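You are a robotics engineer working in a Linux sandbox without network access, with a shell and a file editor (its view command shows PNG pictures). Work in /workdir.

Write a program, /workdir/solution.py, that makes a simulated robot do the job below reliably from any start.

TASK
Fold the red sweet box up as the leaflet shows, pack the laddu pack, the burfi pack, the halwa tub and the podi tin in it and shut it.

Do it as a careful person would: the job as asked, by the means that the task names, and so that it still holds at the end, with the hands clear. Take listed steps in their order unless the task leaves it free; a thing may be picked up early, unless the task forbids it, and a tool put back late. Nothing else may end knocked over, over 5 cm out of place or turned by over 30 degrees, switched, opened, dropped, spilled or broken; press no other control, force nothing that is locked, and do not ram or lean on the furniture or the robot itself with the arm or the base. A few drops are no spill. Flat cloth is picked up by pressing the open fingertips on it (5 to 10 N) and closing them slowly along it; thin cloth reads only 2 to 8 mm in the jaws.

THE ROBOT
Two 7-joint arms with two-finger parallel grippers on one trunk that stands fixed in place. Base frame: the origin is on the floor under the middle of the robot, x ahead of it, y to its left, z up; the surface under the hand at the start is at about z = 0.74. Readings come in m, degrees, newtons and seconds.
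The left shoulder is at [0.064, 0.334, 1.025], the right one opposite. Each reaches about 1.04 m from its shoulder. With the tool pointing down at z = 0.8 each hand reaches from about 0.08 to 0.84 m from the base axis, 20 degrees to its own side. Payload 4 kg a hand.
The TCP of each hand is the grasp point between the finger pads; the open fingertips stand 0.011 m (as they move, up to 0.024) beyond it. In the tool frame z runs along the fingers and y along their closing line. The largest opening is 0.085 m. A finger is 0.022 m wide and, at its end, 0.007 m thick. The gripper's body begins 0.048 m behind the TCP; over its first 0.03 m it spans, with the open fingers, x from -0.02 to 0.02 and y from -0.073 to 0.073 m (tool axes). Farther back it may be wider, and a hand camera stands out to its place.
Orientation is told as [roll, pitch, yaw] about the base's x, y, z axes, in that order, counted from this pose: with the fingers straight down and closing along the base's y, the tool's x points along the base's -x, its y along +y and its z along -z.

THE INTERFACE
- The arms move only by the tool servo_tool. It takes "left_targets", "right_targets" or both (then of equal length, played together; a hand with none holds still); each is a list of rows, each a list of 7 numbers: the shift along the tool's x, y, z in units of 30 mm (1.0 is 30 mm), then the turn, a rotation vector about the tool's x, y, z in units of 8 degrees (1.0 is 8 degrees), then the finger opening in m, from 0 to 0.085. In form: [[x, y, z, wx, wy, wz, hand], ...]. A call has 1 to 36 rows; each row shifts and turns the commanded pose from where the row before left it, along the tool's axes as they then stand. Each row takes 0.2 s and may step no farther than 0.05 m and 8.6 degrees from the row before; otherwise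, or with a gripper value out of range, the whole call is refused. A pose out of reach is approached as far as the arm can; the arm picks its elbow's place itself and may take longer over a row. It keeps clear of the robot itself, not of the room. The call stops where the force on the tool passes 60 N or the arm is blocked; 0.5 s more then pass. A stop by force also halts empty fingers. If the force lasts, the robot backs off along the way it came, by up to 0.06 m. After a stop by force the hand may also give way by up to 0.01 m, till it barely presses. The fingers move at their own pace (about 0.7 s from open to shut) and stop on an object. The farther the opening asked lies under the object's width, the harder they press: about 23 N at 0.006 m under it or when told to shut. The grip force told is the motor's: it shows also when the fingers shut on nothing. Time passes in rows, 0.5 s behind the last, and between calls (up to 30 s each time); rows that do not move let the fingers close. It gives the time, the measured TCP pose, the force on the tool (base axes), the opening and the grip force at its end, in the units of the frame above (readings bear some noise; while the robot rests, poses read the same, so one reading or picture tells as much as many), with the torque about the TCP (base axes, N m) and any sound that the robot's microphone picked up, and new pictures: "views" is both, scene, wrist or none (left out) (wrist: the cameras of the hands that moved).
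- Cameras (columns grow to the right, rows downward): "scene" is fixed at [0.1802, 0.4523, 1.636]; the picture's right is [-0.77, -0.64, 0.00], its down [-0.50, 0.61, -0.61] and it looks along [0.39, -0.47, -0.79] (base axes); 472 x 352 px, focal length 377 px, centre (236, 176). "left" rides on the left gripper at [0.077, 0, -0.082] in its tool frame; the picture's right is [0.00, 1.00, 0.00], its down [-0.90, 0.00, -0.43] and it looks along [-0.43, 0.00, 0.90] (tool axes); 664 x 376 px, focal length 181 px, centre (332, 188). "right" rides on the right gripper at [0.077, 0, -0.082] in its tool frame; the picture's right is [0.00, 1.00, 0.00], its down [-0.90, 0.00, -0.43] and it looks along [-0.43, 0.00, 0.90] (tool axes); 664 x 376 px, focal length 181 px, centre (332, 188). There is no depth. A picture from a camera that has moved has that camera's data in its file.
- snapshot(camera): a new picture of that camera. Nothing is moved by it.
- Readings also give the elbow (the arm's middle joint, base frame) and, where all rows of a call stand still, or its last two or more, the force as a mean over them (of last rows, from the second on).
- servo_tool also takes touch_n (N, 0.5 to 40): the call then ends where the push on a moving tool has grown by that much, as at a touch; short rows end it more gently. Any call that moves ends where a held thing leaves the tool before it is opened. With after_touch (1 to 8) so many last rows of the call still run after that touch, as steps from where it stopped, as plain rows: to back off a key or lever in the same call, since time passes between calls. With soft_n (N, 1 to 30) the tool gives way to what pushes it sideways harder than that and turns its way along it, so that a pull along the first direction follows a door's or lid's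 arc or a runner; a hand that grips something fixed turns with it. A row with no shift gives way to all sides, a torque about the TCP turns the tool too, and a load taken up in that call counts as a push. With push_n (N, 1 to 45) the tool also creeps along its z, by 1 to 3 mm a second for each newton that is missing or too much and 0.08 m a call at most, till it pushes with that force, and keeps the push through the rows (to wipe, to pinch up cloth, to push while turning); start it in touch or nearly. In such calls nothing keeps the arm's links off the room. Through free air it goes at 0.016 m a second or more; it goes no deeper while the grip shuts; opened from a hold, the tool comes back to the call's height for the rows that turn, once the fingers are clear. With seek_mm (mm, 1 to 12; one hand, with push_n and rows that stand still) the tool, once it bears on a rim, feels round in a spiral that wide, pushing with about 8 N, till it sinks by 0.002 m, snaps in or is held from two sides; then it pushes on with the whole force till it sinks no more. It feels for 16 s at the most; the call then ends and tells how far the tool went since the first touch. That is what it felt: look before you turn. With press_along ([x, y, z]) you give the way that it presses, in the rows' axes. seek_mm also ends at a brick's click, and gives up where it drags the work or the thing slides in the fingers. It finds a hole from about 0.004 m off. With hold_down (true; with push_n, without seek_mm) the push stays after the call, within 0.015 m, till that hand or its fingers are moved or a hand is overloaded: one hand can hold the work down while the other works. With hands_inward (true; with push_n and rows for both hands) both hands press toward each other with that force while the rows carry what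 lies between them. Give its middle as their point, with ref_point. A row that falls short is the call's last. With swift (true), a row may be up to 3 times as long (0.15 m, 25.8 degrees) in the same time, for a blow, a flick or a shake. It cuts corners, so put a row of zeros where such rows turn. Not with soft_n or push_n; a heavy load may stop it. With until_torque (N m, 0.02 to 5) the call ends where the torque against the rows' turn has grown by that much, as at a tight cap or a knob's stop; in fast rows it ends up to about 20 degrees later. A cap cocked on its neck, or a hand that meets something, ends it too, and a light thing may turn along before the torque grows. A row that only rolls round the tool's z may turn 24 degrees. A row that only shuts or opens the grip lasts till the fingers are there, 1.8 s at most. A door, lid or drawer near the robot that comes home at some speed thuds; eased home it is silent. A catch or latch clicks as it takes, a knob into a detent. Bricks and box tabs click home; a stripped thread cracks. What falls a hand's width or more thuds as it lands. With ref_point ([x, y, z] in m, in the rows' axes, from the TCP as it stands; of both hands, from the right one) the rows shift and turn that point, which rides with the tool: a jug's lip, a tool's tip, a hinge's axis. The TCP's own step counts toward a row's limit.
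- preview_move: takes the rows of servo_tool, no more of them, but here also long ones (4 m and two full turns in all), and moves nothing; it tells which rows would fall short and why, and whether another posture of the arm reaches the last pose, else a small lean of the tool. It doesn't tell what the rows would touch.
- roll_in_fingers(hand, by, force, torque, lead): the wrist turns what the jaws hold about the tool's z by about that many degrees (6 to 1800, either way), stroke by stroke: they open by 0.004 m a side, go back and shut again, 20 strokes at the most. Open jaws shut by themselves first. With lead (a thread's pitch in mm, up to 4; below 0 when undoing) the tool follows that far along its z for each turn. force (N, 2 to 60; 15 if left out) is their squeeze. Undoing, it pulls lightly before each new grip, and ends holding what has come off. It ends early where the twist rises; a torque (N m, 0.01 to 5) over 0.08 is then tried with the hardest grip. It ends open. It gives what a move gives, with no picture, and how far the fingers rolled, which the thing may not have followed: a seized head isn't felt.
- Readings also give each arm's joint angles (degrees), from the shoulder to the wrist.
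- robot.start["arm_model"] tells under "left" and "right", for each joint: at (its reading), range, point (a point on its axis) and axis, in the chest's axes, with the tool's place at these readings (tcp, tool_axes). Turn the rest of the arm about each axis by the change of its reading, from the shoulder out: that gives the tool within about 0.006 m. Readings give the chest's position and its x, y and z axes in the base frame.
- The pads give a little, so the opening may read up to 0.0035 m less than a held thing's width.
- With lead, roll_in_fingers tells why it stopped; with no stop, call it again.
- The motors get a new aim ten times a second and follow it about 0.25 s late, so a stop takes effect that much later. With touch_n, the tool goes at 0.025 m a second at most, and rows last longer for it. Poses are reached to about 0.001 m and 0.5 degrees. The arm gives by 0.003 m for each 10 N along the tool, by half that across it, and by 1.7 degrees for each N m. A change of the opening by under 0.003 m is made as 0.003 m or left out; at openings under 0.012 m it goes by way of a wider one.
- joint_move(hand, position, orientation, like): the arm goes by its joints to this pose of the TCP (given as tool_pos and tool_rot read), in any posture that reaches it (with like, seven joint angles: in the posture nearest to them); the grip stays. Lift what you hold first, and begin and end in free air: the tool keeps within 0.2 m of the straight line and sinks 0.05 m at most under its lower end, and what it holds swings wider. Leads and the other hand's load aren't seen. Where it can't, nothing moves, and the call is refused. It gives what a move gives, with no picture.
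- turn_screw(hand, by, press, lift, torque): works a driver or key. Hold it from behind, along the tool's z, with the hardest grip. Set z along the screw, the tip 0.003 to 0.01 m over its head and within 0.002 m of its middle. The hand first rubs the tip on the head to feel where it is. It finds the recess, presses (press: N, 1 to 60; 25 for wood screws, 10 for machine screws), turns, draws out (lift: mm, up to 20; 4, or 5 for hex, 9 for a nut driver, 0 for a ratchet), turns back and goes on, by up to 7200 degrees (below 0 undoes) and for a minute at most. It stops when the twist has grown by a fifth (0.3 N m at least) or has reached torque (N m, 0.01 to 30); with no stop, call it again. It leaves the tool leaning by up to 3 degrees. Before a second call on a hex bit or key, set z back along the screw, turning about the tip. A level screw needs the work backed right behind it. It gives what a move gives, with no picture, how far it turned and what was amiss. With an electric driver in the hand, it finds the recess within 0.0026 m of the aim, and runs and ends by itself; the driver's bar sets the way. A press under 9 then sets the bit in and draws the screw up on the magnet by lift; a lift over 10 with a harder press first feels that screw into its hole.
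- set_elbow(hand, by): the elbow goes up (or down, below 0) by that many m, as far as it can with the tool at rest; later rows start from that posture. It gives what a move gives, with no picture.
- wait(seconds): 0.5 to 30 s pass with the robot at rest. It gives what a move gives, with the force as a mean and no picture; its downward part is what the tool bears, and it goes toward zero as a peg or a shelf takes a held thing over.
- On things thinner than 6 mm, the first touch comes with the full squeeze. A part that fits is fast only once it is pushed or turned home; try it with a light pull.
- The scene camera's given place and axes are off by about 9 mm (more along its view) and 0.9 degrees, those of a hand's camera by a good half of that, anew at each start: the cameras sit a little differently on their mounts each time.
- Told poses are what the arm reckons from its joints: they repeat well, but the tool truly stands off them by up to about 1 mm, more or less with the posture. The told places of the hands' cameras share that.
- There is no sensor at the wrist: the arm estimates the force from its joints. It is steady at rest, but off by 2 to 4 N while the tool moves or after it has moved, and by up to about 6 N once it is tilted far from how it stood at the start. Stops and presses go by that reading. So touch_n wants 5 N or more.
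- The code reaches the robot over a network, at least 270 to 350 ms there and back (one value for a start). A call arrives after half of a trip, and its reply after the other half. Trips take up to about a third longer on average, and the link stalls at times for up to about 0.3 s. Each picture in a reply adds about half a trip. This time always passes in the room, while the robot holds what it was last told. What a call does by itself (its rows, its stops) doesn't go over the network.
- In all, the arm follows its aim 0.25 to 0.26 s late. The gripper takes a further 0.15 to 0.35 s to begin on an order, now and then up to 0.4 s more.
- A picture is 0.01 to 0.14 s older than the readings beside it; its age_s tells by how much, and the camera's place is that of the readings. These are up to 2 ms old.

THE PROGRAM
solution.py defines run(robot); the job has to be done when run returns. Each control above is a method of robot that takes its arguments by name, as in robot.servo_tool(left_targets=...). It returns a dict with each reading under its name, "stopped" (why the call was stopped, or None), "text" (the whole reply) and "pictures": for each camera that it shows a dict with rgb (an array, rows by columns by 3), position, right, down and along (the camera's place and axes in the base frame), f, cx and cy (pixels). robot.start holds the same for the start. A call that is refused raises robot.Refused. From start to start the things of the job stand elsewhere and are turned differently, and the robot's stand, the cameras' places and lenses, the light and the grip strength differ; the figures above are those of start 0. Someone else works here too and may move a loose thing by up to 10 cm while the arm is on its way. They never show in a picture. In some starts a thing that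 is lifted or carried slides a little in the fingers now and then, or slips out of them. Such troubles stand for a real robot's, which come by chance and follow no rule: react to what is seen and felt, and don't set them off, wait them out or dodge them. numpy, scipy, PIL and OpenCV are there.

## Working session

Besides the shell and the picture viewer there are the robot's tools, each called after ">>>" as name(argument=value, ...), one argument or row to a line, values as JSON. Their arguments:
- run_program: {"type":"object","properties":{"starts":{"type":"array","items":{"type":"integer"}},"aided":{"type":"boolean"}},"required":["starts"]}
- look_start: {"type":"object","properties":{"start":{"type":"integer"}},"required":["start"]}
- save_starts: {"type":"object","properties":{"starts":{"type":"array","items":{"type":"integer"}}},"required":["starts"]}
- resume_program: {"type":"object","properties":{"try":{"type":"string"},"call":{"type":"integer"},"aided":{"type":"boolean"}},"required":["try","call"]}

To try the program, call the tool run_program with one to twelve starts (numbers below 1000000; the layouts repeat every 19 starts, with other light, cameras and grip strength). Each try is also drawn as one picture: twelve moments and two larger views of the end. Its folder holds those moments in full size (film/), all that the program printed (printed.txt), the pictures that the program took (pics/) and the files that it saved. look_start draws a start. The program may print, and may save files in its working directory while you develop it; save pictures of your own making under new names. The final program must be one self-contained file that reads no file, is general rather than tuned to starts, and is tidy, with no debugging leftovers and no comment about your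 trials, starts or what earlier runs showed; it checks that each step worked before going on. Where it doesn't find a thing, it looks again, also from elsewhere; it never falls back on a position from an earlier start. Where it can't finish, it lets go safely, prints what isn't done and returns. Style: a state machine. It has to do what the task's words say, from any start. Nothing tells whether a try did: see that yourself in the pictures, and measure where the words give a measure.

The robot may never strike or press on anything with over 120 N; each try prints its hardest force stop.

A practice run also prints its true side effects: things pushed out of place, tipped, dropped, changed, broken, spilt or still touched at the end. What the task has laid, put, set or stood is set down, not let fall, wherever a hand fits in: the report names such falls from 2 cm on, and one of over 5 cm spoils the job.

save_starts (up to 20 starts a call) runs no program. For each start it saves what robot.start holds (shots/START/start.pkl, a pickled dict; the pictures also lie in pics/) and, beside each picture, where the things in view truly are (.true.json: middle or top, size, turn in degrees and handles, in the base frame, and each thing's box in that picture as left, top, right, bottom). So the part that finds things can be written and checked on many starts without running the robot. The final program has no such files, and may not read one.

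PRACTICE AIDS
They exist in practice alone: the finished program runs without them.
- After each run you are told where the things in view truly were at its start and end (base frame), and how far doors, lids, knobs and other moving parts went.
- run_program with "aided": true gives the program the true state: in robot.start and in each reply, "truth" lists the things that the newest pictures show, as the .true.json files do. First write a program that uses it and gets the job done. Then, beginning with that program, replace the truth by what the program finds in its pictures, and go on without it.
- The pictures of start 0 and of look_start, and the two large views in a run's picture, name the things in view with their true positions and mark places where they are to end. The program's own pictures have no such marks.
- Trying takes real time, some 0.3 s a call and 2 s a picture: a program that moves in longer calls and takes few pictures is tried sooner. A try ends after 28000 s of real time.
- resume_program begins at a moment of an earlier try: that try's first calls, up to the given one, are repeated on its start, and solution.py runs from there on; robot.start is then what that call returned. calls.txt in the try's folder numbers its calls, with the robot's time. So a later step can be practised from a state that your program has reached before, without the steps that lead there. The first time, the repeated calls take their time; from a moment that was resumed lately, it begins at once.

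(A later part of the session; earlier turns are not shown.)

>>> run_program(
  starts=[5,14,17,1,3,7,10,12,18],
  aided=true,
)

```text
start 5: the program ran to its end; ended at 1766 s after 671 calls; force stops 0; side effects: none; picture: runs/053_start5/film.png
truly, at the start (base frame, m): red sweet box middle [0.505, 0.222, 0.741], turned -113.0 degrees; laddu pack middle [0.573, -0.06, 0.758], turned -12.0 degrees; red sweet box inside top [0.509, 0.221, 0.743], turned -113.0 degrees; burfi pack middle [0.637, -0.165, 0.758], turned -12.0 degrees; halwa tub middle [0.659, -0.078, 0.758], turned -12.0 degrees; podi tin middle [0.552, -0.147, 0.758], turned -12.0 degrees; draining board middle [0.605, -0.112, 0.744], turned -12.0 degrees; red sweet box back wall middle [0.585, 0.188, 0.741], turned to -0.0 degrees (shut 90.0, open 0.0); red sweet box front wall middle [0.426, 0.256, 0.741], turned to 0.0 degrees (shut 90.0, open 0.0); red sweet box right outer wall middle [0.455, 0.107, 0.741], turned to -0.0 degrees (shut 90.0, open 0.0); red sweet box right back ear middle [0.536, 0.078, 0.741], turned to 0.0 degrees (shut 90.0, open 0.0); red sweet box right wall top middle [0.443, 0.078, 0.741], turned to 0.0 degrees (shut 90.0, open 0.0); red sweet box right front ear middle [0.379, 0.145, 0.741], turned to -0.0 degrees (shut 90.0, open 0.0); red sweet box left outer wall middle [0.554, 0.338, 0.741], turned to -0.0 degrees (shut 90.0, open 0.0); red sweet box lid middle [0.663, 0.155, 0.741], turned to -0.0 degrees (shut 90.0, open 0.0); red sweet box left back ear middle [0.631, 0.3, 0.741], turned to 0.0 degrees (shut 90.0, open 0.0)
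truly, at the end (base frame, m): red sweet box lid middle [0.437, 0.12, 0.794], turned to 91.5 degrees (shut 90.0, open 0.0); red sweet box right wall top middle [0.436, 0.025, 0.797], turned to 87.9 degrees (shut 90.0, open 0.0); red sweet box left wall top middle [0.437, 0.215, 0.796], turned to 92.7 degrees (shut 90.0, open 0.0); red sweet box right lid wing middle [0.436, 0.032, 0.774], turned to 88.9 degrees (shut 90.0, open 0.0); red sweet box right inner wall middle [0.436, 0.028, 0.77], turned to 91.4 degrees (shut 90.0, open 0.0); red sweet box back wall middle [0.495, 0.12, 0.769], turned to 90.8 degrees (shut 90.0, open 0.0); red sweet box right outer wall middle [0.436, 0.021, 0.769], turned to 89.5 degrees (shut 90.0, open 0.0); red sweet box left lid wing middle [0.437, 0.207, 0.774], turned to 89.1 degrees (shut 90.0, open 0.0); red sweet box left outer wall middle [0.437, 0.218, 0.769], turned to 89.5 degrees (shut 90.0, open 0.0); red sweet box left inner wall middle [0.437, 0.211, 0.769], turned to 86.6 degrees (shut 90.0, open 0.0); red sweet box front wall middle [0.377, 0.12, 0.769], turned to 89.4 degrees (shut 90.0, open 0.0); red sweet box tuck flap middle [0.38, 0.12, 0.768], turned to 88.0 degrees (shut 90.0, open 0.0); draining board middle [0.605, -0.112, 0.744], turned -12.0 degrees
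truly, parts that move: red sweet box back wall turns from 90 (shut) to 0 (open) degrees: -0 at the start, -0 to 140.8 on the way, 90.8 at the end; red sweet box front wall turns from 90 (shut) to 0 (open) degrees: 0 at the start, 0 to 138.2 on the way, 89.4 at the end; red sweet box right outer wall turns from 90 (shut) to 0 (open) degrees: -0 at the start, -0 to 90.9 on the way, 89.5 at the end; red sweet box right back ear turns from 90 (shut) to 0 (open) degrees: 0 at the start, -1 to 137.9 on the way, 89.5 at the end; red sweet box right wall top turns from 90 (shut) to 0 (open) degrees: 0 at the start, 0 to 94.2 on the way, 87.9 at the end; red sweet box right front ear turns from 90 (shut) to 0 (open) degrees: -0 at the start, -7.5 to 138.3 on the way, 89.5 at the end; red sweet box left outer wall turns from 90 (shut) to 0 (open) degrees: -0 at the start, -0 to 90.6 on the way, 89.5 at the end; red sweet box lid turns from 90 (shut) to 0 (open) degrees: -0 at the start, -48.4 to 91.5 on the way, 91.5 at the end
Setback in 'roll the right wall over and latch it': the card's edge was not felt.
Setback in 'roll the right wall over and latch it': the card's edge was not felt.
The box is folded, packed and shut.
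wall 2204 s, calls 671

start 14: the program ran to its end; ended at 1809 s after 703 calls; force stops 1, the hardest at 60 N; side effects: none; picture: runs/053_start14/film.png
truly, at the start (base frame, m): red sweet box middle [0.362, 0.194, 0.741], turned -117.0 degrees; laddu pack middle [0.352, -0.06, 0.758], turned -75.0 degrees; red sweet box inside top [0.366, 0.192, 0.743], turned -117.0 degrees; burfi pack middle [0.287, -0.165, 0.758], turned -75.0 degrees; halwa tub middle [0.375, -0.144, 0.758], turned -75.0 degrees; podi tin middle [0.264, -0.081, 0.758], turned -75.0 degrees; red sweet box left back ear middle [0.493, 0.263, 0.741], turned to 0.0 degrees (shut 90.0, open 0.0); red sweet box left outer wall middle [0.42, 0.306, 0.741], turned to -0.0 degrees (shut 90.0, open 0.0); red sweet box left wall top middle [0.434, 0.333, 0.741], turned to 0.0 degrees (shut 90.0, open 0.0); red sweet box left inner wall middle [0.447, 0.36, 0.741], turned to 0.0 degrees (shut 90.0, open 0.0); red sweet box left lid wing middle [0.565, 0.21, 0.741], turned to 0.0 degrees (shut 90.0, open 0.0); red sweet box back wall middle [0.439, 0.154, 0.741], turned to -0.0 degrees (shut 90.0, open 0.0); sweet box leaflet middle [0.738, 0.314, 0.873], turned -75.0 degrees; red sweet box left front ear middle [0.341, 0.34, 0.741], turned to -0.0 degrees (shut 90.0, open 0.0); red sweet box lid middle [0.515, 0.116, 0.741], turned to -0.0 degrees (shut 90.0, open 0.0); red sweet box right lid wing middle [0.467, 0.02, 0.741], turned to 0.0 degrees (shut 90.0, open 0.0)
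truly, at the end (base frame, m): red sweet box middle [0.443, 0.122, 0.741], turned -90.0 degrees; laddu pack middle [0.352, -0.06, 0.758], turned -75.0 degrees; red sweet box inside top [0.447, 0.122, 0.743], turned -90.0 degrees; burfi pack middle [0.287, -0.165, 0.758], turned -75.0 degrees; halwa tub middle [0.375, -0.144, 0.758], turned -75.0 degrees; podi tin middle [0.264, -0.081, 0.758], turned -75.0 degrees; red sweet box tuck flap middle [0.511, 0.122, 0.921], turned to 69.0 degrees (shut 90.0, open 0.0); red sweet box right lid wing middle [0.498, 0.035, 0.859], turned to 90.0 degrees (shut 90.0, open 0.0); red sweet box lid middle [0.517, 0.122, 0.852], turned to -14.3 degrees (shut 90.0, open 0.0); red sweet box left lid wing middle [0.497, 0.209, 0.859], turned to 89.1 degrees (shut 90.0, open 0.0); red sweet box right wall top middle [0.444, 0.027, 0.797], turned to 89.5 degrees (shut 90.0, open 0.0); red sweet box left wall top middle [0.443, 0.217, 0.796], turned to 92.5 degrees (shut 90.0, open 0.0); red sweet box right inner wall middle [0.444, 0.03, 0.77], turned to 89.8 degrees (shut 90.0, open 0.0); red sweet box back wall middle [0.502, 0.122, 0.769], turned to 89.9 degrees (shut 90.0, open 0.0); red sweet box right outer wall middle [0.444, 0.023, 0.769], turned to 89.5 degrees (shut 90.0, open 0.0); red sweet box left outer wall middle [0.443, 0.22, 0.769], turned to 89.5 degrees (shut 90.0, open 0.0)
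truly, parts that move: red sweet box left back ear turns from 90 (shut) to 0 (open) degrees: 0 at the start, -12 to 139.1 on the way, 89.5 at the end; red sweet box left outer wall turns from 90 (shut) to 0 (open) degrees: -0 at the start, -0 to 90.6 on the way, 89.5 at the end; red sweet box left wall top turns from 90 (shut) to 0 (open) degrees: 0 at the start, 0 to 98.9 on the way, 92.5 at the end; red sweet box left inner wall turns from 90 (shut) to 0 (open) degrees: 0 at the start, 0 to 133 on the way, 86.8 at the end; red sweet box left lid wing turns from 90 (shut) to 0 (open) degrees: 0 at the start, -1.5 to 151.5 on the way, 89.1 at the end; red sweet box back wall turns from 90 (shut) to 0 (open) degrees: -0 at the start, -0 to 140.4 on the way, 89.9 at the end; red sweet box left front ear turns from 90 (shut) to 0 (open) degrees: -0 at the start, -8 to 138.2 on the way, 89.5 at the end; red sweet box lid turns from 90 (shut) to 0 (open) degrees: -0 at the start, -48 to 78.5 on the way, -14.3 at the end
Setback in 'roll the left wall over and latch it': the left hand was stopped: stopped in row 2 (left hand): the force on the tool passed its limit at 60 N (the readings a
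Giving up: could not fold the tuck flap. Not done: fold the tuck flap, pack the laddu pack, pack the burfi pack, pack the halwa tub, pack the podi tin, shut the lid.
wall 2268 s, calls 703

start 17: the program ran to its end; ended at 1806 s after 710 calls; force stops 0; side effects: none; picture: runs/053_start17/film.png
truly, at the start (base frame, m): red sweet box middle [0.485, 0.288, 0.741], turned -163.0 degrees; laddu pack middle [0.382, -0.116, 0.758], turned 42.0 degrees; red sweet box inside top [0.487, 0.284, 0.743], turned -163.0 degrees; burfi pack middle [0.505, -0.127, 0.758], turned 42.0 degrees; halwa tub middle [0.447, -0.058, 0.758], turned 42.0 degrees; podi tin middle [0.44, -0.185, 0.758], turned 42.0 degrees; red sweet box back wall middle [0.511, 0.205, 0.741], turned to -0.0 degrees (shut 90.0, open 0.0); red sweet box right back ear middle [0.395, 0.171, 0.741], turned to 0.0 degrees (shut 90.0, open 0.0); red sweet box lid middle [0.536, 0.124, 0.741], turned to -0.0 degrees (shut 90.0, open 0.0); red sweet box right outer wall middle [0.365, 0.251, 0.741], turned to -0.0 degrees (shut 90.0, open 0.0); red sweet box left back ear middle [0.626, 0.242, 0.741], turned to 0.0 degrees (shut 90.0, open 0.0); red sweet box front wall middle [0.46, 0.37, 0.741], turned to 0.0 degrees (shut 90.0, open 0.0); red sweet box left outer wall middle [0.606, 0.325, 0.741], turned to -0.0 degrees (shut 90.0, open 0.0); red sweet box right wall top middle [0.336, 0.242, 0.741], turned to 0.0 degrees (shut 90.0, open 0.0); red sweet box right lid wing middle [0.434, 0.091, 0.741], turned to 0.0 degrees (shut 90.0, open 0.0); red sweet box left lid wing middle [0.639, 0.154, 0.741], turned to 0.0 degrees (shut 90.0, open 0.0)
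truly, at the end (base frame, m): red sweet box inside top [0.441, 0.099, 0.743], turned -90.0 degrees; red sweet box lid middle [0.438, 0.099, 0.794], turned to 91.4 degrees (shut 90.0, open 0.0); red sweet box right wall top middle [0.437, 0.004, 0.797], turned to 88.7 degrees (shut 90.0, open 0.0); red sweet box left wall top middle [0.437, 0.194, 0.796], turned to 93.1 degrees (shut 90.0, open 0.0); red sweet box right lid wing middle [0.437, 0.012, 0.774], turned to 88.9 degrees (shut 90.0, open 0.0); red sweet box right inner wall middle [0.437, 0.008, 0.77], turned to 90.5 degrees (shut 90.0, open 0.0); red sweet box back wall middle [0.496, 0.099, 0.769], turned to 90.9 degrees (shut 90.0, open 0.0); red sweet box right outer wall middle [0.437, 0.0, 0.769], turned to 89.5 degrees (shut 90.0, open 0.0); red sweet box left lid wing middle [0.437, 0.186, 0.774], turned to 88.9 degrees (shut 90.0, open 0.0); red sweet box left outer wall middle [0.437, 0.198, 0.769], turned to 89.5 degrees (shut 90.0, open 0.0); red sweet box left inner wall middle [0.437, 0.19, 0.769], turned to 86.2 degrees (shut 90.0, open 0.0); red sweet box front wall middle [0.378, 0.099, 0.769], turned to 89.3 degrees (shut 90.0, open 0.0); red sweet box tuck flap middle [0.381, 0.099, 0.768], turned to 88.0 degrees (shut 90.0, open 0.0); draining board middle [0.454, -0.124, 0.744], turned 37.0 degrees; sweet box leaflet middle [0.848, 0.308, 0.873], turned -82.0 degrees
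truly, parts that move: red sweet box back wall turns from 90 (shut) to 0 (open) degrees: -0 at the start, -0.1 to 140 on the way, 90.9 at the end; red sweet box right back ear turns from 90 (shut) to 0 (open) degrees: 0 at the start, -0.9 to 138.7 on the way, 89.5 at the end; red sweet box lid turns from 90 (shut) to 0 (open) degrees: -0 at the start, -47 to 91.5 on the way, 91.4 at the end; red sweet box right outer wall turns from 90 (shut) to 0 (open) degrees: -0 at the start, -0 to 93 on the way, 89.5 at the end; red sweet box left back ear turns from 90 (shut) to 0 (open) degrees: 0 at the start, -11.2 to 138.7 on the way, 89.5 at the end; red sweet box front wall turns from 90 (shut) to 0 (open) degrees: 0 at the start, 0 to 137.4 on the way, 89.3 at the end; red sweet box left outer wall turns from 90 (shut) to 0 (open) degrees: -0 at the start, -0 to 90.5 on the way, 89.5 at the end; red sweet box right wall top turns from 90 (shut) to 0 (open) degrees: 0 at the start, 0 to 92.7 on the way, 88.7 at the end
Setback in 'roll the right wall over and latch it': the card's edge was not felt.
Setback in 'roll the right wall over and latch it': the card's edge was not felt.
Setback in 'roll the right wall over and latch it': the card's edge was not felt.
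Setback in 'roll the right wall over and latch it': the card's edge was not felt.
The box is folded, packed and shut.
wall 2248 s, calls 710

start 1: the program ran to its end; ended at 1624 s after 631 calls; force stops 0; side effects: none; picture: runs/053_start1/film.png
truly, at the start (base frame, m): red sweet box middle [0.418, 0.241, 0.741], turned -160.0 degrees; laddu pack middle [0.491, -0.247, 0.758], turned 113.0 degrees; red sweet box inside top [0.419, 0.237, 0.743], turned -160.0 degrees; burfi pack middle [0.542, -0.135, 0.758], turned 113.0 degrees; halwa tub middle [0.458, -0.167, 0.758], turned 113.0 degrees; podi tin middle [0.575, -0.215, 0.758], turned 113.0 degrees; draining board middle [0.516, -0.191, 0.744], turned 113.0 degrees; red sweet box left back ear middle [0.561, 0.203, 0.741], turned to 0.0 degrees (shut 90.0, open 0.0); red sweet box back wall middle [0.448, 0.16, 0.741], turned to -0.0 degrees (shut 90.0, open 0.0); red sweet box left lid wing middle [0.578, 0.116, 0.741], turned to 0.0 degrees (shut 90.0, open 0.0); red sweet box lid middle [0.477, 0.08, 0.741], turned to -0.0 degrees (shut 90.0, open 0.0); red sweet box left outer wall middle [0.536, 0.284, 0.741], turned to -0.0 degrees (shut 90.0, open 0.0); red sweet box left wall top middle [0.565, 0.295, 0.741], turned to 0.0 degrees (shut 90.0, open 0.0); red sweet box left inner wall middle [0.594, 0.305, 0.741], turned to 0.0 degrees (shut 90.0, open 0.0); red sweet box tuck flap middle [0.505, 0.004, 0.741], turned to -0.0 degrees (shut 90.0, open 0.0); red sweet box left front ear middle [0.502, 0.363, 0.741], turned to -0.0 degrees (shut 90.0, open 0.0)
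truly, at the end (base frame, m): red sweet box inside top [0.44, 0.09, 0.743], turned -90.0 degrees; red sweet box lid middle [0.436, 0.09, 0.794], turned to 91.5 degrees (shut 90.0, open 0.0); red sweet box right wall top middle [0.435, -0.005, 0.797], turned to 89.5 degrees (shut 90.0, open 0.0); red sweet box left wall top middle [0.436, 0.185, 0.796], turned to 93.1 degrees (shut 90.0, open 0.0); red sweet box right lid wing middle [0.435, 0.003, 0.774], turned to 88.9 degrees (shut 90.0, open 0.0); red sweet box right inner wall middle [0.435, -0.001, 0.77], turned to 89.7 degrees (shut 90.0, open 0.0); red sweet box back wall middle [0.494, 0.09, 0.769], turned to 90.8 degrees (shut 90.0, open 0.0); red sweet box right outer wall middle [0.435, -0.008, 0.769], turned to 89.5 degrees (shut 90.0, open 0.0); red sweet box left lid wing middle [0.436, 0.177, 0.774], turned to 89.3 degrees (shut 90.0, open 0.0); red sweet box left outer wall middle [0.436, 0.189, 0.769], turned to 89.5 degrees (shut 90.0, open 0.0); red sweet box left inner wall middle [0.436, 0.182, 0.769], turned to 86.1 degrees (shut 90.0, open 0.0); red sweet box front wall middle [0.376, 0.091, 0.769], turned to 89.3 degrees (shut 90.0, open 0.0); red sweet box tuck flap middle [0.38, 0.091, 0.768], turned to 88.0 degrees (shut 90.0, open 0.0); draining board middle [0.516, -0.191, 0.744], turned 113.0 degrees; sweet box leaflet middle [0.801, 0.223, 0.873], turned -86.0 degrees
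truly, parts that move: red sweet box left back ear turns from 90 (shut) to 0 (open) degrees: 0 at the start, -12.3 to 139 on the way, 89.5 at the end; red sweet box back wall turns from 90 (shut) to 0 (open) degrees: -0 at the start, -0 to 140.5 on the way, 90.8 at the end; red sweet box left lid wing turns from 90 (shut) to 0 (open) degrees: 0 at the start, -1.5 to 151.6 on the way, 89.3 at the end; red sweet box lid turns from 90 (shut) to 0 (open) degrees: -0 at the start, -47.4 to 91.5 on the way, 91.5 at the end; red sweet box left outer wall turns from 90 (shut) to 0 (open) degrees: -0 at the start, -0 to 90.5 on the way, 89.5 at the end; red sweet box left wall top turns from 90 (shut) to 0 (open) degrees: 0 at the start, 0 to 94.7 on the way, 93.1 at the end; red sweet box left inner wall turns from 90 (shut) to 0 (open) degrees: 0 at the start, 0 to 136.4 on the way, 86.1 at the end; red sweet box tuck flap turns from 90 (shut) to 0 (open) degrees: -0 at the start, -19.5 to 120.6 on the way, 88 at the end
Setback in 'roll the left wall over and latch it': the wall did not come up.
Setback in 'pack the laddu pack': the right hand was stopped: stopped in row 35 (right hand): the held thing left the tool; the commanded pose is now the measured one.
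The box is folded, packed and shut.
wall 2069 s, calls 631

start 3: the program ran to its end; ended at 1412 s after 561 calls; force stops 0; side effects: none; picture: runs/053_start3/film.png
truly, at the start (base frame, m): red sweet box middle [0.393, 0.126, 0.741], turned -54.0 degrees; laddu pack middle [0.379, -0.251, 0.758], turned 134.0 degrees; red sweet box inside top [0.396, 0.129, 0.743], turned -54.0 degrees; burfi pack middle [0.385, -0.128, 0.758], turned 134.0 degrees; halwa tub middle [0.319, -0.189, 0.758], turned 134.0 degrees; podi tin middle [0.446, -0.191, 0.758], turned 134.0 degrees; red sweet box lid middle [0.531, 0.228, 0.741], turned to -0.0 degrees (shut 90.0, open 0.0); red sweet box back wall middle [0.463, 0.178, 0.741], turned to -0.0 degrees (shut 90.0, open 0.0); red sweet box right lid wing middle [0.596, 0.143, 0.741], turned to 0.0 degrees (shut 90.0, open 0.0); red sweet box right back ear middle [0.533, 0.08, 0.741], turned to 0.0 degrees (shut 90.0, open 0.0); red sweet box tuck flap middle [0.597, 0.276, 0.741], turned to -0.0 degrees (shut 90.0, open 0.0); red sweet box left lid wing middle [0.469, 0.315, 0.741], turned to 0.0 degrees (shut 90.0, open 0.0); red sweet box left back ear middle [0.39, 0.274, 0.741], turned to 0.0 degrees (shut 90.0, open 0.0); red sweet box right outer wall middle [0.468, 0.025, 0.741], turned to -0.0 degrees (shut 90.0, open 0.0); red sweet box right wall top middle [0.486, 0.0, 0.741], turned to 0.0 degrees (shut 90.0, open 0.0); red sweet box left outer wall middle [0.318, 0.228, 0.741], turned to -0.0 degrees (shut 90.0, open 0.0)
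truly, at the end (base frame, m): red sweet box inside top [0.442, 0.09, 0.743], turned -91.0 degrees; red sweet box lid middle [0.438, 0.09, 0.794], turned to 91.5 degrees (shut 90.0, open 0.0); red sweet box right wall top middle [0.437, -0.005, 0.797], turned to 89.4 degrees (shut 90.0, open 0.0); red sweet box left wall top middle [0.439, 0.185, 0.796], turned to 92.6 degrees (shut 90.0, open 0.0); red sweet box right lid wing middle [0.437, 0.003, 0.774], turned to 89.2 degrees (shut 90.0, open 0.0); red sweet box right inner wall middle [0.437, -0.001, 0.77], turned to 89.8 degrees (shut 90.0, open 0.0); red sweet box back wall middle [0.496, 0.09, 0.769], turned to 90.8 degrees (shut 90.0, open 0.0); red sweet box right outer wall middle [0.437, -0.008, 0.769], turned to 89.5 degrees (shut 90.0, open 0.0); red sweet box left lid wing middle [0.439, 0.177, 0.774], turned to 89.6 degrees (shut 90.0, open 0.0); red sweet box left outer wall middle [0.439, 0.189, 0.769], turned to 89.5 degrees (shut 90.0, open 0.0); red sweet box left inner wall middle [0.439, 0.182, 0.769], turned to 86.6 degrees (shut 90.0, open 0.0); red sweet box front wall middle [0.378, 0.091, 0.769], turned to 89.4 degrees (shut 90.0, open 0.0); red sweet box tuck flap middle [0.381, 0.091, 0.768], turned to 88.0 degrees (shut 90.0, open 0.0); draining board middle [0.382, -0.19, 0.744], turned 134.0 degrees; sweet box leaflet middle [0.801, 0.146, 0.873], turned -103.0 degrees
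truly, parts that move: red sweet box lid turns from 90 (shut) to 0 (open) degrees: -0 at the start, -47.6 to 91.5 on the way, 91.5 at the end; red sweet box back wall turns from 90 (shut) to 0 (open) degrees: -0 at the start, -0 to 140.3 on the way, 90.8 at the end; red sweet box right lid wing turns from 90 (shut) to 0 (open) degrees: 0 at the start, 0 to 151.7 on the way, 89.2 at the end; red sweet box right back ear turns from 90 (shut) to 0 (open) degrees: 0 at the start, -0.9 to 139.3 on the way, 89.5 at the end; red sweet box tuck flap turns from 90 (shut) to 0 (open) degrees: -0 at the start, -19.9 to 119.1 on the way, 88 at the end; red sweet box left lid wing turns from 90 (shut) to 0 (open) degrees: 0 at the start, -1.4 to 152.1 on the way, 89.6 at the end; red sweet box left back ear turns from 90 (shut) to 0 (open) degrees: 0 at the start, -11.8 to 140.4 on the way, 89.5 at the end; red sweet box right outer wall turns from 90 (shut) to 0 (open) degrees: -0 at the start, -0 to 90.6 on the way, 89.5 at the end
The box is folded, packed and shut.
wall 1849 s, calls 561

start 7: the program ran to its end; ended at 1536 s after 592 calls; force stops 0; side effects: none; picture: runs/053_start7/film.png
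truly, at the start (base frame, m): red sweet box middle [0.464, 0.24, 0.741], turned -40.0 degrees; laddu pack middle [0.477, -0.156, 0.758], turned 40.0 degrees; red sweet box inside top [0.467, 0.243, 0.743], turned -40.0 degrees; burfi pack middle [0.6, -0.171, 0.758], turned 40.0 degrees; halwa tub middle [0.544, -0.101, 0.758], turned 40.0 degrees; podi tin middle [0.533, -0.227, 0.758], turned 40.0 degrees; draining board middle [0.538, -0.164, 0.744], turned 40.0 degrees; red sweet box right outer wall middle [0.56, 0.158, 0.741], turned to -0.0 degrees (shut 90.0, open 0.0); red sweet box right wall top middle [0.583, 0.138, 0.741], turned to 0.0 degrees (shut 90.0, open 0.0); red sweet box right front ear middle [0.501, 0.096, 0.741], turned to -0.0 degrees (shut 90.0, open 0.0); red sweet box front wall middle [0.408, 0.174, 0.741], turned to 0.0 degrees (shut 90.0, open 0.0); red sweet box right back ear middle [0.611, 0.226, 0.741], turned to 0.0 degrees (shut 90.0, open 0.0); red sweet box right inner wall middle [0.606, 0.118, 0.741], turned to 0.0 degrees (shut 90.0, open 0.0); red sweet box back wall middle [0.52, 0.306, 0.741], turned to -0.0 degrees (shut 90.0, open 0.0); red sweet box right lid wing middle [0.658, 0.302, 0.741], turned to 0.0 degrees (shut 90.0, open 0.0); red sweet box lid middle [0.575, 0.37, 0.741], turned to -0.0 degrees (shut 90.0, open 0.0)
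truly, at the end (base frame, m): red sweet box inside top [0.443, 0.092, 0.743], turned -90.0 degrees; red sweet box lid middle [0.44, 0.092, 0.794], turned to 91.5 degrees (shut 90.0, open 0.0); red sweet box right wall top middle [0.439, -0.003, 0.797], turned to 89.3 degrees (shut 90.0, open 0.0); red sweet box left wall top middle [0.439, 0.187, 0.796], turned to 92.4 degrees (shut 90.0, open 0.0); red sweet box right lid wing middle [0.439, 0.005, 0.774], turned to 89.3 degrees (shut 90.0, open 0.0); red sweet box right inner wall middle [0.439, 0.001, 0.77], turned to 90.0 degrees (shut 90.0, open 0.0); red sweet box back wall middle [0.498, 0.092, 0.769], turned to 90.8 degrees (shut 90.0, open 0.0); red sweet box right outer wall middle [0.439, -0.006, 0.769], turned to 89.5 degrees (shut 90.0, open 0.0); red sweet box left lid wing middle [0.439, 0.18, 0.774], turned to 89.0 degrees (shut 90.0, open 0.0); red sweet box left outer wall middle [0.439, 0.191, 0.769], turned to 89.5 degrees (shut 90.0, open 0.0); red sweet box left inner wall middle [0.439, 0.184, 0.769], turned to 86.9 degrees (shut 90.0, open 0.0); red sweet box front wall middle [0.38, 0.092, 0.769], turned to 89.3 degrees (shut 90.0, open 0.0); red sweet box tuck flap middle [0.383, 0.092, 0.768], turned to 88.0 degrees (shut 90.0, open 0.0); draining board middle [0.539, -0.164, 0.744], turned 40.0 degrees; sweet box leaflet middle [0.842, 0.223, 0.873], turned -107.0 degrees
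truly, parts that move: red sweet box right outer wall turns from 90 (shut) to 0 (open) degrees: -0 at the start, -0 to 91.9 on the way, 89.5 at the end; red sweet box right wall top turns from 90 (shut) to 0 (open) degrees: 0 at the start, 0 to 94.1 on the way, 89.3 at the end; red sweet box right front ear turns from 90 (shut) to 0 (open) degrees: -0 at the start, -7.2 to 137.6 on the way, 89.5 at the end; red sweet box front wall turns from 90 (shut) to 0 (open) degrees: 0 at the start, 0 to 138.1 on the way, 89.3 at the end; red sweet box right back ear turns from 90 (shut) to 0 (open) degrees: 0 at the start, -0.9 to 136.8 on the way, 89.5 at the end; red sweet box right inner wall turns from 90 (shut) to 0 (open) degrees: 0 at the start, 0 to 121.9 on the way, 90 at the end; red sweet box back wall turns from 90 (shut) to 0 (open) degrees: -0 at the start, -0 to 140.4 on the way, 90.8 at the end; red sweet box right lid wing turns from 90 (shut) to 0 (open) degrees: 0 at the start, 0 to 151.7 on the way, 89.3 at the end
Setback in 'pack the laddu pack': the right hand was stopped: stopped in row 28 (right hand): the held thing left the tool; the commanded pose is now the measured one.
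The box is folded, packed and shut.
wall 1978 s, calls 592

start 10: the program ran to its end; ended at 1389 s after 578 calls; force stops 0; side effects: none; picture: runs/053_start10/film.png
truly, at the start (base frame, m): red sweet box middle [0.373, 0.191, 0.741], turned -79.0 degrees; laddu pack middle [0.475, -0.175, 0.758], turned -133.0 degrees; red sweet box inside top [0.377, 0.192, 0.743], turned -79.0 degrees; burfi pack middle [0.352, -0.174, 0.758], turned -133.0 degrees; halwa tub middle [0.415, -0.238, 0.758], turned -133.0 degrees; podi tin middle [0.411, -0.111, 0.758], turned -133.0 degrees; red sweet box lid middle [0.541, 0.224, 0.741], turned to -0.0 degrees (shut 90.0, open 0.0); red sweet box back wall middle [0.458, 0.208, 0.741], turned to -0.0 degrees (shut 90.0, open 0.0); red sweet box right lid wing middle [0.563, 0.119, 0.741], turned to 0.0 degrees (shut 90.0, open 0.0); red sweet box right back ear middle [0.48, 0.089, 0.741], turned to 0.0 degrees (shut 90.0, open 0.0); red sweet box tuck flap middle [0.621, 0.24, 0.741], turned to -0.0 degrees (shut 90.0, open 0.0); red sweet box left lid wing middle [0.522, 0.33, 0.741], turned to 0.0 degrees (shut 90.0, open 0.0); sweet box leaflet middle [0.751, 0.221, 0.873], turned -80.0 degrees; red sweet box left back ear middle [0.433, 0.326, 0.741], turned to 0.0 degrees (shut 90.0, open 0.0); red sweet box right outer wall middle [0.397, 0.067, 0.741], turned to -0.0 degrees (shut 90.0, open 0.0); red sweet box right wall top middle [0.403, 0.037, 0.741], turned to 0.0 degrees (shut 90.0, open 0.0)
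truly, at the end (base frame, m): red sweet box lid middle [0.443, 0.091, 0.794], turned to 91.5 degrees (shut 90.0, open 0.0); red sweet box right wall top middle [0.443, -0.004, 0.797], turned to 89.9 degrees (shut 90.0, open 0.0); red sweet box left wall top middle [0.442, 0.186, 0.796], turned to 92.3 degrees (shut 90.0, open 0.0); red sweet box right lid wing middle [0.443, 0.003, 0.774], turned to 88.9 degrees (shut 90.0, open 0.0); red sweet box right inner wall middle [0.443, -0.001, 0.769], turned to 89.3 degrees (shut 90.0, open 0.0); red sweet box back wall middle [0.501, 0.091, 0.769], turned to 90.8 degrees (shut 90.0, open 0.0); red sweet box right outer wall middle [0.443, -0.008, 0.769], turned to 89.5 degrees (shut 90.0, open 0.0); red sweet box left lid wing middle [0.442, 0.178, 0.774], turned to 89.0 degrees (shut 90.0, open 0.0); red sweet box left outer wall middle [0.442, 0.189, 0.769], turned to 89.5 degrees (shut 90.0, open 0.0); red sweet box left inner wall middle [0.442, 0.182, 0.769], turned to 86.9 degrees (shut 90.0, open 0.0); red sweet box front wall middle [0.383, 0.091, 0.769], turned to 89.3 degrees (shut 90.0, open 0.0); red sweet box tuck flap middle [0.386, 0.091, 0.768], turned to 88.0 degrees (shut 90.0, open 0.0); draining board middle [0.413, -0.174, 0.744], turned -133.0 degrees; sweet box leaflet middle [0.751, 0.221, 0.873], turned -80.0 degrees
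truly, parts that move: red sweet box lid turns from 90 (shut) to 0 (open) degrees: -0 at the start, -48.2 to 91.5 on the way, 91.5 at the end; red sweet box back wall turns from 90 (shut) to 0 (open) degrees: -0 at the start, -0 to 141 on the way, 90.8 at the end; red sweet box right lid wing turns from 90 (shut) to 0 (open) degrees: 0 at the start, 0 to 150.9 on the way, 88.9 at the end; red sweet box right back ear turns from 90 (shut) to 0 (open) degrees: 0 at the start, -13.3 to 137.9 on the way, 89.5 at the end; red sweet box tuck flap turns from 90 (shut) to 0 (open) degrees: -0 at the start, -18.5 to 118.9 on the way, 88 at the end; red sweet box left lid wing turns from 90 (shut) to 0 (open) degrees: 0 at the start, -1.3 to 151.2 on the way, 89 at the end; red sweet box left back ear turns from 90 (shut) to 0 (open) degrees: 0 at the start, -13.3 to 137.3 on the way, 89.5 at the end; red sweet box right outer wall turns from 90 (shut) to 0 (open) degrees: -0 at the start, -0 to 90.6 on the way, 89.5 at the end
Setback in 'move the box': the box has been moved.
The box is folded, packed and shut.
wall 1737 s, calls 578

start 12: the program ran to its end; ended at 1232 s after 441 calls; force stops 0; side effects: none; picture: runs/053_start12/film.png
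truly, at the start (base frame, m): red sweet box middle [0.425, 0.23, 0.741], turned -90.0 degrees; laddu pack middle [0.313, -0.153, 0.758], turned 95.0 degrees; red sweet box inside top [0.429, 0.23, 0.743], turned -90.0 degrees; burfi pack middle [0.396, -0.062, 0.758], turned 95.0 degrees; halwa tub middle [0.306, -0.067, 0.758], turned 95.0 degrees; podi tin middle [0.403, -0.149, 0.758], turned 95.0 degrees; red sweet box back wall middle [0.511, 0.23, 0.741], turned to -0.0 degrees (shut 90.0, open 0.0); red sweet box left back ear middle [0.509, 0.351, 0.741], turned to 0.0 degrees (shut 90.0, open 0.0); red sweet box left outer wall middle [0.424, 0.356, 0.741], turned to -0.0 degrees (shut 90.0, open 0.0); red sweet box left wall top middle [0.424, 0.386, 0.741], turned to 0.0 degrees (shut 90.0, open 0.0); red sweet box front wall middle [0.338, 0.229, 0.741], turned to 0.0 degrees (shut 90.0, open 0.0); red sweet box lid middle [0.596, 0.23, 0.741], turned to -0.0 degrees (shut 90.0, open 0.0); red sweet box left lid wing middle [0.597, 0.337, 0.741], turned to 0.0 degrees (shut 90.0, open 0.0); red sweet box left inner wall middle [0.424, 0.417, 0.741], turned to 0.0 degrees (shut 90.0, open 0.0); red sweet box left front ear middle [0.339, 0.35, 0.741], turned to -0.0 degrees (shut 90.0, open 0.0); red sweet box right back ear middle [0.51, 0.109, 0.741], turned to 0.0 degrees (shut 90.0, open 0.0)
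truly, at the end (base frame, m): red sweet box middle [0.525, 0.116, 0.741], turned -90.0 degrees; red sweet box inside top [0.529, 0.116, 0.743], turned -90.0 degrees; burfi pack middle [0.396, -0.062, 0.758], turned 95.0 degrees; halwa tub middle [0.306, -0.067, 0.758], turned 95.0 degrees; podi tin middle [0.403, -0.149, 0.758], turned 95.0 degrees; red sweet box tuck flap middle [0.626, 0.117, 0.929], turned to -5.1 degrees (shut 90.0, open 0.0); red sweet box lid middle [0.601, 0.116, 0.852], turned to -14.3 degrees (shut 90.0, open 0.0); red sweet box left lid wing middle [0.601, 0.224, 0.853], turned to -1.1 degrees (shut 90.0, open 0.0); red sweet box right lid wing middle [0.602, 0.009, 0.853], turned to 0.0 degrees (shut 90.0, open 0.0); red sweet box right wall top middle [0.526, 0.021, 0.796], turned to 91.1 degrees (shut 90.0, open 0.0); red sweet box left inner wall middle [0.524, 0.293, 0.77], turned to 38.1 degrees (shut 90.0, open 0.0); red sweet box right inner wall middle [0.526, 0.025, 0.769], turned to 88.1 degrees (shut 90.0, open 0.0); red sweet box front wall middle [0.465, 0.116, 0.769], turned to 87.7 degrees (shut 90.0, open 0.0); red sweet box right outer wall middle [0.526, 0.017, 0.769], turned to 89.5 degrees (shut 90.0, open 0.0); red sweet box back wall middle [0.585, 0.116, 0.769], turned to 88.4 degrees (shut 90.0, open 0.0); red sweet box left back ear middle [0.559, 0.215, 0.768], turned to 80.8 degrees (shut 90.0, open 0.0)
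truly, parts that move: red sweet box back wall turns from 90 (shut) to 0 (open) degrees: -0 at the start, -0 to 141.4 on the way, 88.4 at the end; red sweet box left back ear turns from 90 (shut) to 0 (open) degrees: 0 at the start, -14 to 138.2 on the way, 80.8 at the end; red sweet box left outer wall turns from 90 (shut) to 0 (open) degrees: -0 at the start, -0 to 7.7 on the way, 7.5 at the end; red sweet box left wall top turns from 90 (shut) to 0 (open) degrees: 0 at the start, 0 to 15.9 on the way, 4 at the end; red sweet box front wall turns from 90 (shut) to 0 (open) degrees: 0 at the start, 0 to 138.2 on the way, 87.7 at the end; red sweet box lid turns from 90 (shut) to 0 (open) degrees: -0 at the start, -48.5 to 77.8 on the way, -14.3 at the end; red sweet box left lid wing turns from 90 (shut) to 0 (open) degrees: 0 at the start, -1.2 to 0 on the way, -1.1 at the end; red sweet box left inner wall turns from 90 (shut) to 0 (open) degrees: 0 at the start, 0 to 39.3 on the way, 38.1 at the end
Setback in 'roll the left wall over and latch it': the wall did not come up.
Setback in 'roll the left wall over and latch it': the wall did not come up.
Setback in 'roll the left wall over and latch it': the wall did not come up.
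Setback in 'roll the left wall over and latch it': the wall did not come up.
Setback in 'roll the left wall over and latch it': the wall did not come up.
Setback in 'roll the left wall over and latch it': the wall did not come up.
Giving up: could not roll the left wall over and latch it. Not done: roll the left wall over and latch it, fold the right wing in, fold the left wing in, fold the tuck fl
wall 1503 s, calls 441

start 18: the program ran to its end; ended at 1480 s after 577 calls; force stops 0; side effects: none; picture: runs/053_start18/film.png
truly, at the start (base frame, m): red sweet box middle [0.334, 0.221, 0.741], turned -81.0 degrees; laddu pack middle [0.377, -0.075, 0.758], turned -46.0 degrees; red sweet box inside top [0.338, 0.222, 0.743], turned -81.0 degrees; burfi pack middle [0.37, -0.198, 0.758], turned -46.0 degrees; halwa tub middle [0.437, -0.138, 0.758], turned -46.0 degrees; podi tin middle [0.31, -0.136, 0.758], turned -46.0 degrees; red sweet box lid middle [0.504, 0.247, 0.741], turned to -0.0 degrees (shut 90.0, open 0.0); red sweet box back wall middle [0.42, 0.234, 0.741], turned to -0.0 degrees (shut 90.0, open 0.0); red sweet box left lid wing middle [0.489, 0.353, 0.741], turned to 0.0 degrees (shut 90.0, open 0.0); red sweet box left back ear middle [0.4, 0.354, 0.741], turned to 0.0 degrees (shut 90.0, open 0.0); red sweet box tuck flap middle [0.584, 0.259, 0.741], turned to -0.0 degrees (shut 90.0, open 0.0); red sweet box right lid wing middle [0.521, 0.141, 0.741], turned to 0.0 degrees (shut 90.0, open 0.0); red sweet box right back ear middle [0.437, 0.115, 0.741], turned to 0.0 degrees (shut 90.0, open 0.0); red sweet box left outer wall middle [0.315, 0.346, 0.741], turned to -0.0 degrees (shut 90.0, open 0.0);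 red sweet box left wall top middle [0.311, 0.377, 0.741], turned to 0.0 degrees (shut 90.0, open 0.0); draining board middle [0.373, -0.137, 0.744], turned -46.0 degrees
truly, at the end (base frame, m): red sweet box inside top [0.445, 0.11, 0.743], turned -90.0 degrees; red sweet box lid middle [0.442, 0.11, 0.794], turned to 91.5 degrees (shut 90.0, open 0.0); red sweet box right wall top middle [0.442, 0.015, 0.797], turned to 87.0 degrees (shut 90.0, open 0.0); red sweet box left wall top middle [0.44, 0.205, 0.796], turned to 92.4 degrees (shut 90.0, open 0.0); red sweet box right inner wall middle [0.442, 0.019, 0.77], turned to 92.3 degrees (shut 90.0, open 0.0); red sweet box right outer wall middle [0.442, 0.012, 0.769], turned to 89.5 degrees (shut 90.0, open 0.0); red sweet box back wall middle [0.499, 0.111, 0.769], turned to 90.8 degrees (shut 90.0, open 0.0); red sweet box left lid wing middle [0.44, 0.197, 0.774], turned to 89.0 degrees (shut 90.0, open 0.0); red sweet box left outer wall middle [0.44, 0.209, 0.769], turned to 89.5 degrees (shut 90.0, open 0.0); red sweet box left inner wall middle [0.44, 0.201, 0.769], turned to 86.8 degrees (shut 90.0, open 0.0); red sweet box front wall middle [0.381, 0.11, 0.769], turned to 89.3 degrees (shut 90.0, open 0.0); red sweet box tuck flap middle [0.385, 0.11, 0.768], turned to 88.0 degrees (shut 90.0, open 0.0); draining board middle [0.373, -0.137, 0.744], turned -46.0 degrees; sweet box leaflet middle [0.753, 0.199, 0.873], turned -90.0 degrees
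truly, parts that move: red sweet box lid turns from 90 (shut) to 0 (open) degrees: -0 at the start, -49 to 91.5 on the way, 91.5 at the end; red sweet box back wall turns from 90 (shut) to 0 (open) degrees: -0 at the start, -0 to 141 on the way, 90.8 at the end; red sweet box left lid wing turns from 90 (shut) to 0 (open) degrees: 0 at the start, -1.5 to 151.4 on the way, 89 at the end; red sweet box left back ear turns from 90 (shut) to 0 (open) degrees: 0 at the start, -13.1 to 139.6 on the way, 89.5 at the end; red sweet box tuck flap turns from 90 (shut) to 0 (open) degrees: -0 at the start, -19.4 to 118.9 on the way, 88 at the end; red sweet box right lid wing turns from 90 (shut) to 0 (open) degrees: 0 at the start, 0 to 151 on the way, 88.9 at the end; red sweet box right back ear turns from 90 (shut) to 0 (open) degrees: 0 at the start, -13.1 to 138.3 on the way, 89.5 at the end; red sweet box left outer wall turns from 90 (shut) to 0 (open) degrees: -0 at the start, -0 to 90.6 on the way, 89.5 at the end
Setback in 'roll the right wall over and latch it': the wall did not come up.
The box is folded, packed and shut.
wall 1878 s, calls 577
```

```bash
cd /workdir; echo "--- 14"; sed -n '/roll the left/,$p' runs/053_start14/trace.txt | cut -c1-120 | head -22; sed -n '/== roll the left/,/== move/p' runs/053_start14/log.txt | grep "latch_side\|withdraw\|push_side" | cut -c1-200 | head -24
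```

```text
--- 14
#395 1003s roll the left wall over : LBE=82 LO=51 LT=55 LI=49 
Setback in 'roll the left wall over and latch it': the left hand was stopped: stopped in row 2 (left hand): the force on
#428 1098s roll the left wall over : x=533 y=118 LFE=86 LT=32 LI=74 
#470 1212s roll the left wall over : LFE=76 LI=79 
#502 1307s roll the left wall over : x=536 LFE=90 LBE=90 LO=90 LT=93 LI=86 
#523 1346s move the box: x=437 y=124 RT=90 RI=90 
#546 1420s fold the right wing in: RW=90 
#568 1480s fold the left wing in: LW=89 
      VISION tuck 39/66
#592 1536s fold the tuck flap: tuck=66 
      VISION tuck 40/69
#615 1592s fold the tuck flap: x=440 
      VISION tuck 39/69
#637 1646s fold the tuck flap: tuck=69 
      VISION tuck 39/69
#659 1700s fold the tuck flap:  
      VISION tuck 40/69
#681 1754s fold the tuck flap:  
      VISION tuck 41/69
#703 1808s fold the tuck flap: x=443 
Giving up: could not fold the tuck flap. Not done: fold the tuck flap, pack the laddu pack, pack the burfi pack, pack th
wall 2268 s, calls 703
365 932 l latch_side<fold_side [42.  80.2 47.9] g37.3 F [1 1 4]  
366 934 l latch_side<fold_side [43.2 88.  32.1] g22.1 F [ 2 -1  0]  stopped in row 8 (left hand): the held thing left the tool; the commanded pose is now the measured one
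367 938 l latch_side<fold_side [43.  89.5 31.6] g20.5 F [-1 -7 17]  
368 940 l press<latch_side<fold_side [43.1 89.6 31.6] g20.5 F [-7 -3 41]  
369 942 l latch_side<fold_side [43.3 89.7 31.4] g20.5 F [-12  -3  54]  
370 944 l latch_side<fold_side [43.4 89.8 31.3] g20.5 F [-9 -4 40]  
371 946 l press<latch_side<fold_side [43.5 89.9 31.3] g20.1 F [-9 -3 40]  
372 948 l latch_side<fold_side [43.8 90.  30.9] g20.1 F [-11  -2  54]  
373 950 l latch_side<fold_side [44.  90.  30.7] g20.1 F [-6 -3 38]  
374 952 l press<latch_side<fold_side [44.1 90.2 30.6] g19.5 F [-7 -2 39]  
375 954 l latch_side<fold_side [44.4 90.  29.8] g20.1 F [-10  -3  52]  
376 956 l latch_side<fold_side [44.6 90.2 29.4] g19.5 F [-7 -5 37]  
377 959 l press<latch_side<fold_side [44.6 90.2 29.4] g19.5 F [-7 -3 40]  
378 960 l latch_side<fold_side [45.  90.2 27.8] g19.5 F [-9 -2 51]  
379 962 l latch_side<fold_side [45.2 90.2 27.3] g19.5 F [-5 -3 39]  
380 965 l press<latch_side<fold_side [45.2 90.4 27.3] g19.1 F [-6 -3 41]  
381 967 l latch_side<fold_side [45.5 90.4 26.2] g19.1 F [-7 -1 51]  
382 969 l latch_side<fold_side [45.7 90.5 25.5] g19.1 F [-2 -3 36]  
383 971 l latch_side<fold_side [40.4 92.4 18. ] g26.4 F [ 0 -4  2]  
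384 974 l withdraw<let_go [ 50.4  90.2 217.9] g25.7 F [2 0 2]  
385 975 l _correct<withdraw<let_go [ 44.7  90.7 240.5] g25.7 F [ 2 -2  0]  
386 978 r withdraw<let_go [ -4.3 -47.2 218.4] g0.0 F [ 0 -2  0]  
387 980 r _correct<withdraw<let_go [ -5.3 -46.2 240.7] g0.0 F [1 0 2]  
403 1035 l push_side_upright<fold_side [ -1.1 199.7 227.2] g0.0 F [ 0 -1  1]  
```

```bash
cd /workdir; echo "--- 12"; sed -n '/roll the left/,$p' runs/053_start12/trace.txt | grep -v Setback | cut -c1-120 | head -12; sed -n '/== roll the left/,$p' runs/053_start12/log.txt | grep "roll_side" | grep -v snap | cut -c1-130 | head -18;  echo "--- 1"; sed -n '/== roll the left/,$p' runs/053_start1/log.txt | grep "roll_side" | grep -v snap | cut -c1-130 | head -11; grep -A1 "did not come" runs/053_start1/trace.txt runs/053_start18/trace.txt | grep "#"; echo "--- 17"; sed -n '/== roll the right/,$p' runs/053_start17/log.txt | grep "feel_edge" | cut -c1-130 | head -16
```

```text
--- 12
#325 870s roll the left wall over : LO=10 LT=7 LI=36 
#348 942s roll the left wall over : back=88 
#372 1015s roll the left wall over :  
#394 1086s roll the left wall over : y=117 
#417 1157s roll the left wall over :  
      VISION LI 28/38
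#441 1230s roll the left wall over : LI=38 
Giving up: could not roll the left wall over and latch it. Not done: roll the left wall over and latch it, fold the righ
wall 1503 s, calls 441
303 814 l roll_side<fold_side [ -0.2 229.8 240.1] g0.0 F [-3  2  1]  
304 816 l feel_edge<roll_side<fold_side [  0.2 227.6  60.1] g0.0 F [-3  1  0]  
305 818 l feel_edge<roll_side<fold_side [  0.5 227.8   8.2] g0.0 F [-1  0  0]  
306 819 l feel<feel_edge<roll_side<fold_side [ -0.  227.8   0. ] g0.0 F [-2  1  1]  touch
307 820 l feel_edge<roll_side<fold_side [  0.2 228.4   0.3] g0.0 F [-1  1  0]  
308 822 l feel<feel_edge<roll_side<fold_side [  0.5 218.1   0.8] g0.0 F [-1  3  0]  touch
309 826 l roll_side<fold_side [  0.5 195.4  44.5] g0.0 F [-3  7  4]  
310 831 r roll_side<fold_side [ -7.3 -45.8   5.5] g0.0 F [-6 -2 29]  
311 832 l roll_side<fold_side [ -0.5 212.9  35.8] g0.0 F [-1  3 -2]  
312 834 l roll_side<fold_side [ -0.3 228.9   2.5] g0.0 F [-3  1  0]  
313 841 l roll_side<fold_side [10.1 69.9 80. ] g0.0 F [0 2 1]  
333 902 l roll_side<fold_side [ -0.7 230.4 240.6] g0.0 F [0 1 0]  
334 906 l roll_side<fold_side [ -0.  230.    2.1] g0.0 F [-2  1  1]  
335 912 l roll_side<fold_side [11.2 70.1 77.6] g0.0 F [-1  1  1]  
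355 973 l roll_side<fold_side [ -0.3 229.7 239.6] g0.0 F [-1  0 -1]  
356 976 l roll_side<fold_side [ -0.3 229.    4.1] g0.0 F [0 1 0]  
357 977 l _correct<roll_side<fold_side [ -0.1 229.8   3.7] g0.0 F [-1  2  1]  
358 984 l roll_side<fold_side [10.  70.4 79.7] g0.0 F [-3  2  0]  
--- 1
346 928 l roll_side<fold_side [ -0.6 230.5 240.5] g0.0 F [-1  0  1]  
347 930 l feel_edge<roll_side<fold_side [ -0.9 227.8  59.4] g0.0 F [-1 -1  1]  
348 931 l feel_edge<roll_side<fold_side [ -1.3 227.7   7.4] g0.0 F [-2 -1  3]  
349 933 l _correct<feel_edge<roll_side<fold_side [  0.6 228.2   8.2] g0.0 F [-1 -1  2]  
350 934 l feel<feel_edge<roll_side<fold_side [  0.2 227.9  -0.3] g0.0 F [ 0 -1  2]  touch
351 936 l feel_edge<roll_side<fold_side [  0.7 228.1  -0.3] g0.0 F [-1 -1  3]  
352 938 l feel<feel_edge<roll_side<fold_side [  1.  224.1  -0.1] g0.0 F [ 1 -1  3]  touch
353 941 l roll_side<fold_side [  1.2 198.7  41.5] g0.0 F [-1  0  0]  
354 946 r roll_side<fold_side [ -7.5 -49.1   5.3] g0.0 F [-5 -6 30]  
355 948 l roll_side<fold_side [ -0.6 213.6  35.4] g0.0 F [-1  0  1]  
356 949 l roll_side<fold_side [ -0.3 230.5   2.4] g0.0 F [1 0 2]  
runs/053_start1/trace.txt-#369 985s roll the left wall over : front=88 
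runs/053_start18/trace.txt-#271 711s roll the right wall over:  
--- 17
267 785 r feel_edge<roll_side<fold_side [  -0.4 -228.3   60. ] g0.0 F [3 1 1]  
268 786 r feel_edge<roll_side<fold_side [   0.  -227.4    8.3] g0.0 F [3 1 0]  
269 787 r feel<feel_edge<roll_side<fold_side [  -0.8 -228.2    8. ] g0.0 F [3 0 0]  touch
270 789 r feel<feel_edge<roll_side<fold_side [  -0.9 -228.1    7.9] g0.0 F [3 1 0]  touch
271 790 r feel<feel_edge<roll_side<fold_side [  -0.7 -228.1    7.9] g0.0 F [3 1 0]  touch
272 791 r feel_edge<roll_side<fold_side [   0.6 -228.3    8.1] g0.0 F [3 0 0]  
273 792 r feel<feel_edge<roll_side<fold_side [   0.1 -228.4    7.8] g0.0 F [ 3 -1  0]  touch
274 794 r feel<feel_edge<roll_side<fold_side [   0.2 -228.3    7.8] g0.0 F [3 0 0]  touch
275 795 r feel<feel_edge<roll_side<fold_side [   0.2 -228.1    7.9] g0.0 F [3 1 1]  touch
276 796 r feel_edge<roll_side<fold_side [   0.2 -228.2    8. ] g0.0 F [3 1 1]  
277 798 r feel<feel_edge<roll_side<fold_side [   0.  -228.4    7.9] g0.0 F [3 1 0]  touch
278 799 r feel<feel_edge<roll_side<fold_side [   0.1 -228.3    7.9] g0.0 F [4 0 2]  touch
279 800 r feel<feel_edge<roll_side<fold_side [   0.3 -228.     7.9] g0.0 F [3 0 0]  touch
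299 858 r feel_edge<roll_side<fold_side [   0.8 -226.9   60.2] g0.0 F [ 2  0 -1]  
300 859 r _correct<feel_edge<roll_side<fold_side [   0.  -229.3   60.2] g0.0 F [ 2  1 -1]  
301 860 r feel_edge<roll_side<fold_side [   0.7 -228.3    8.5] g0.0 F [3 1 1]  
```

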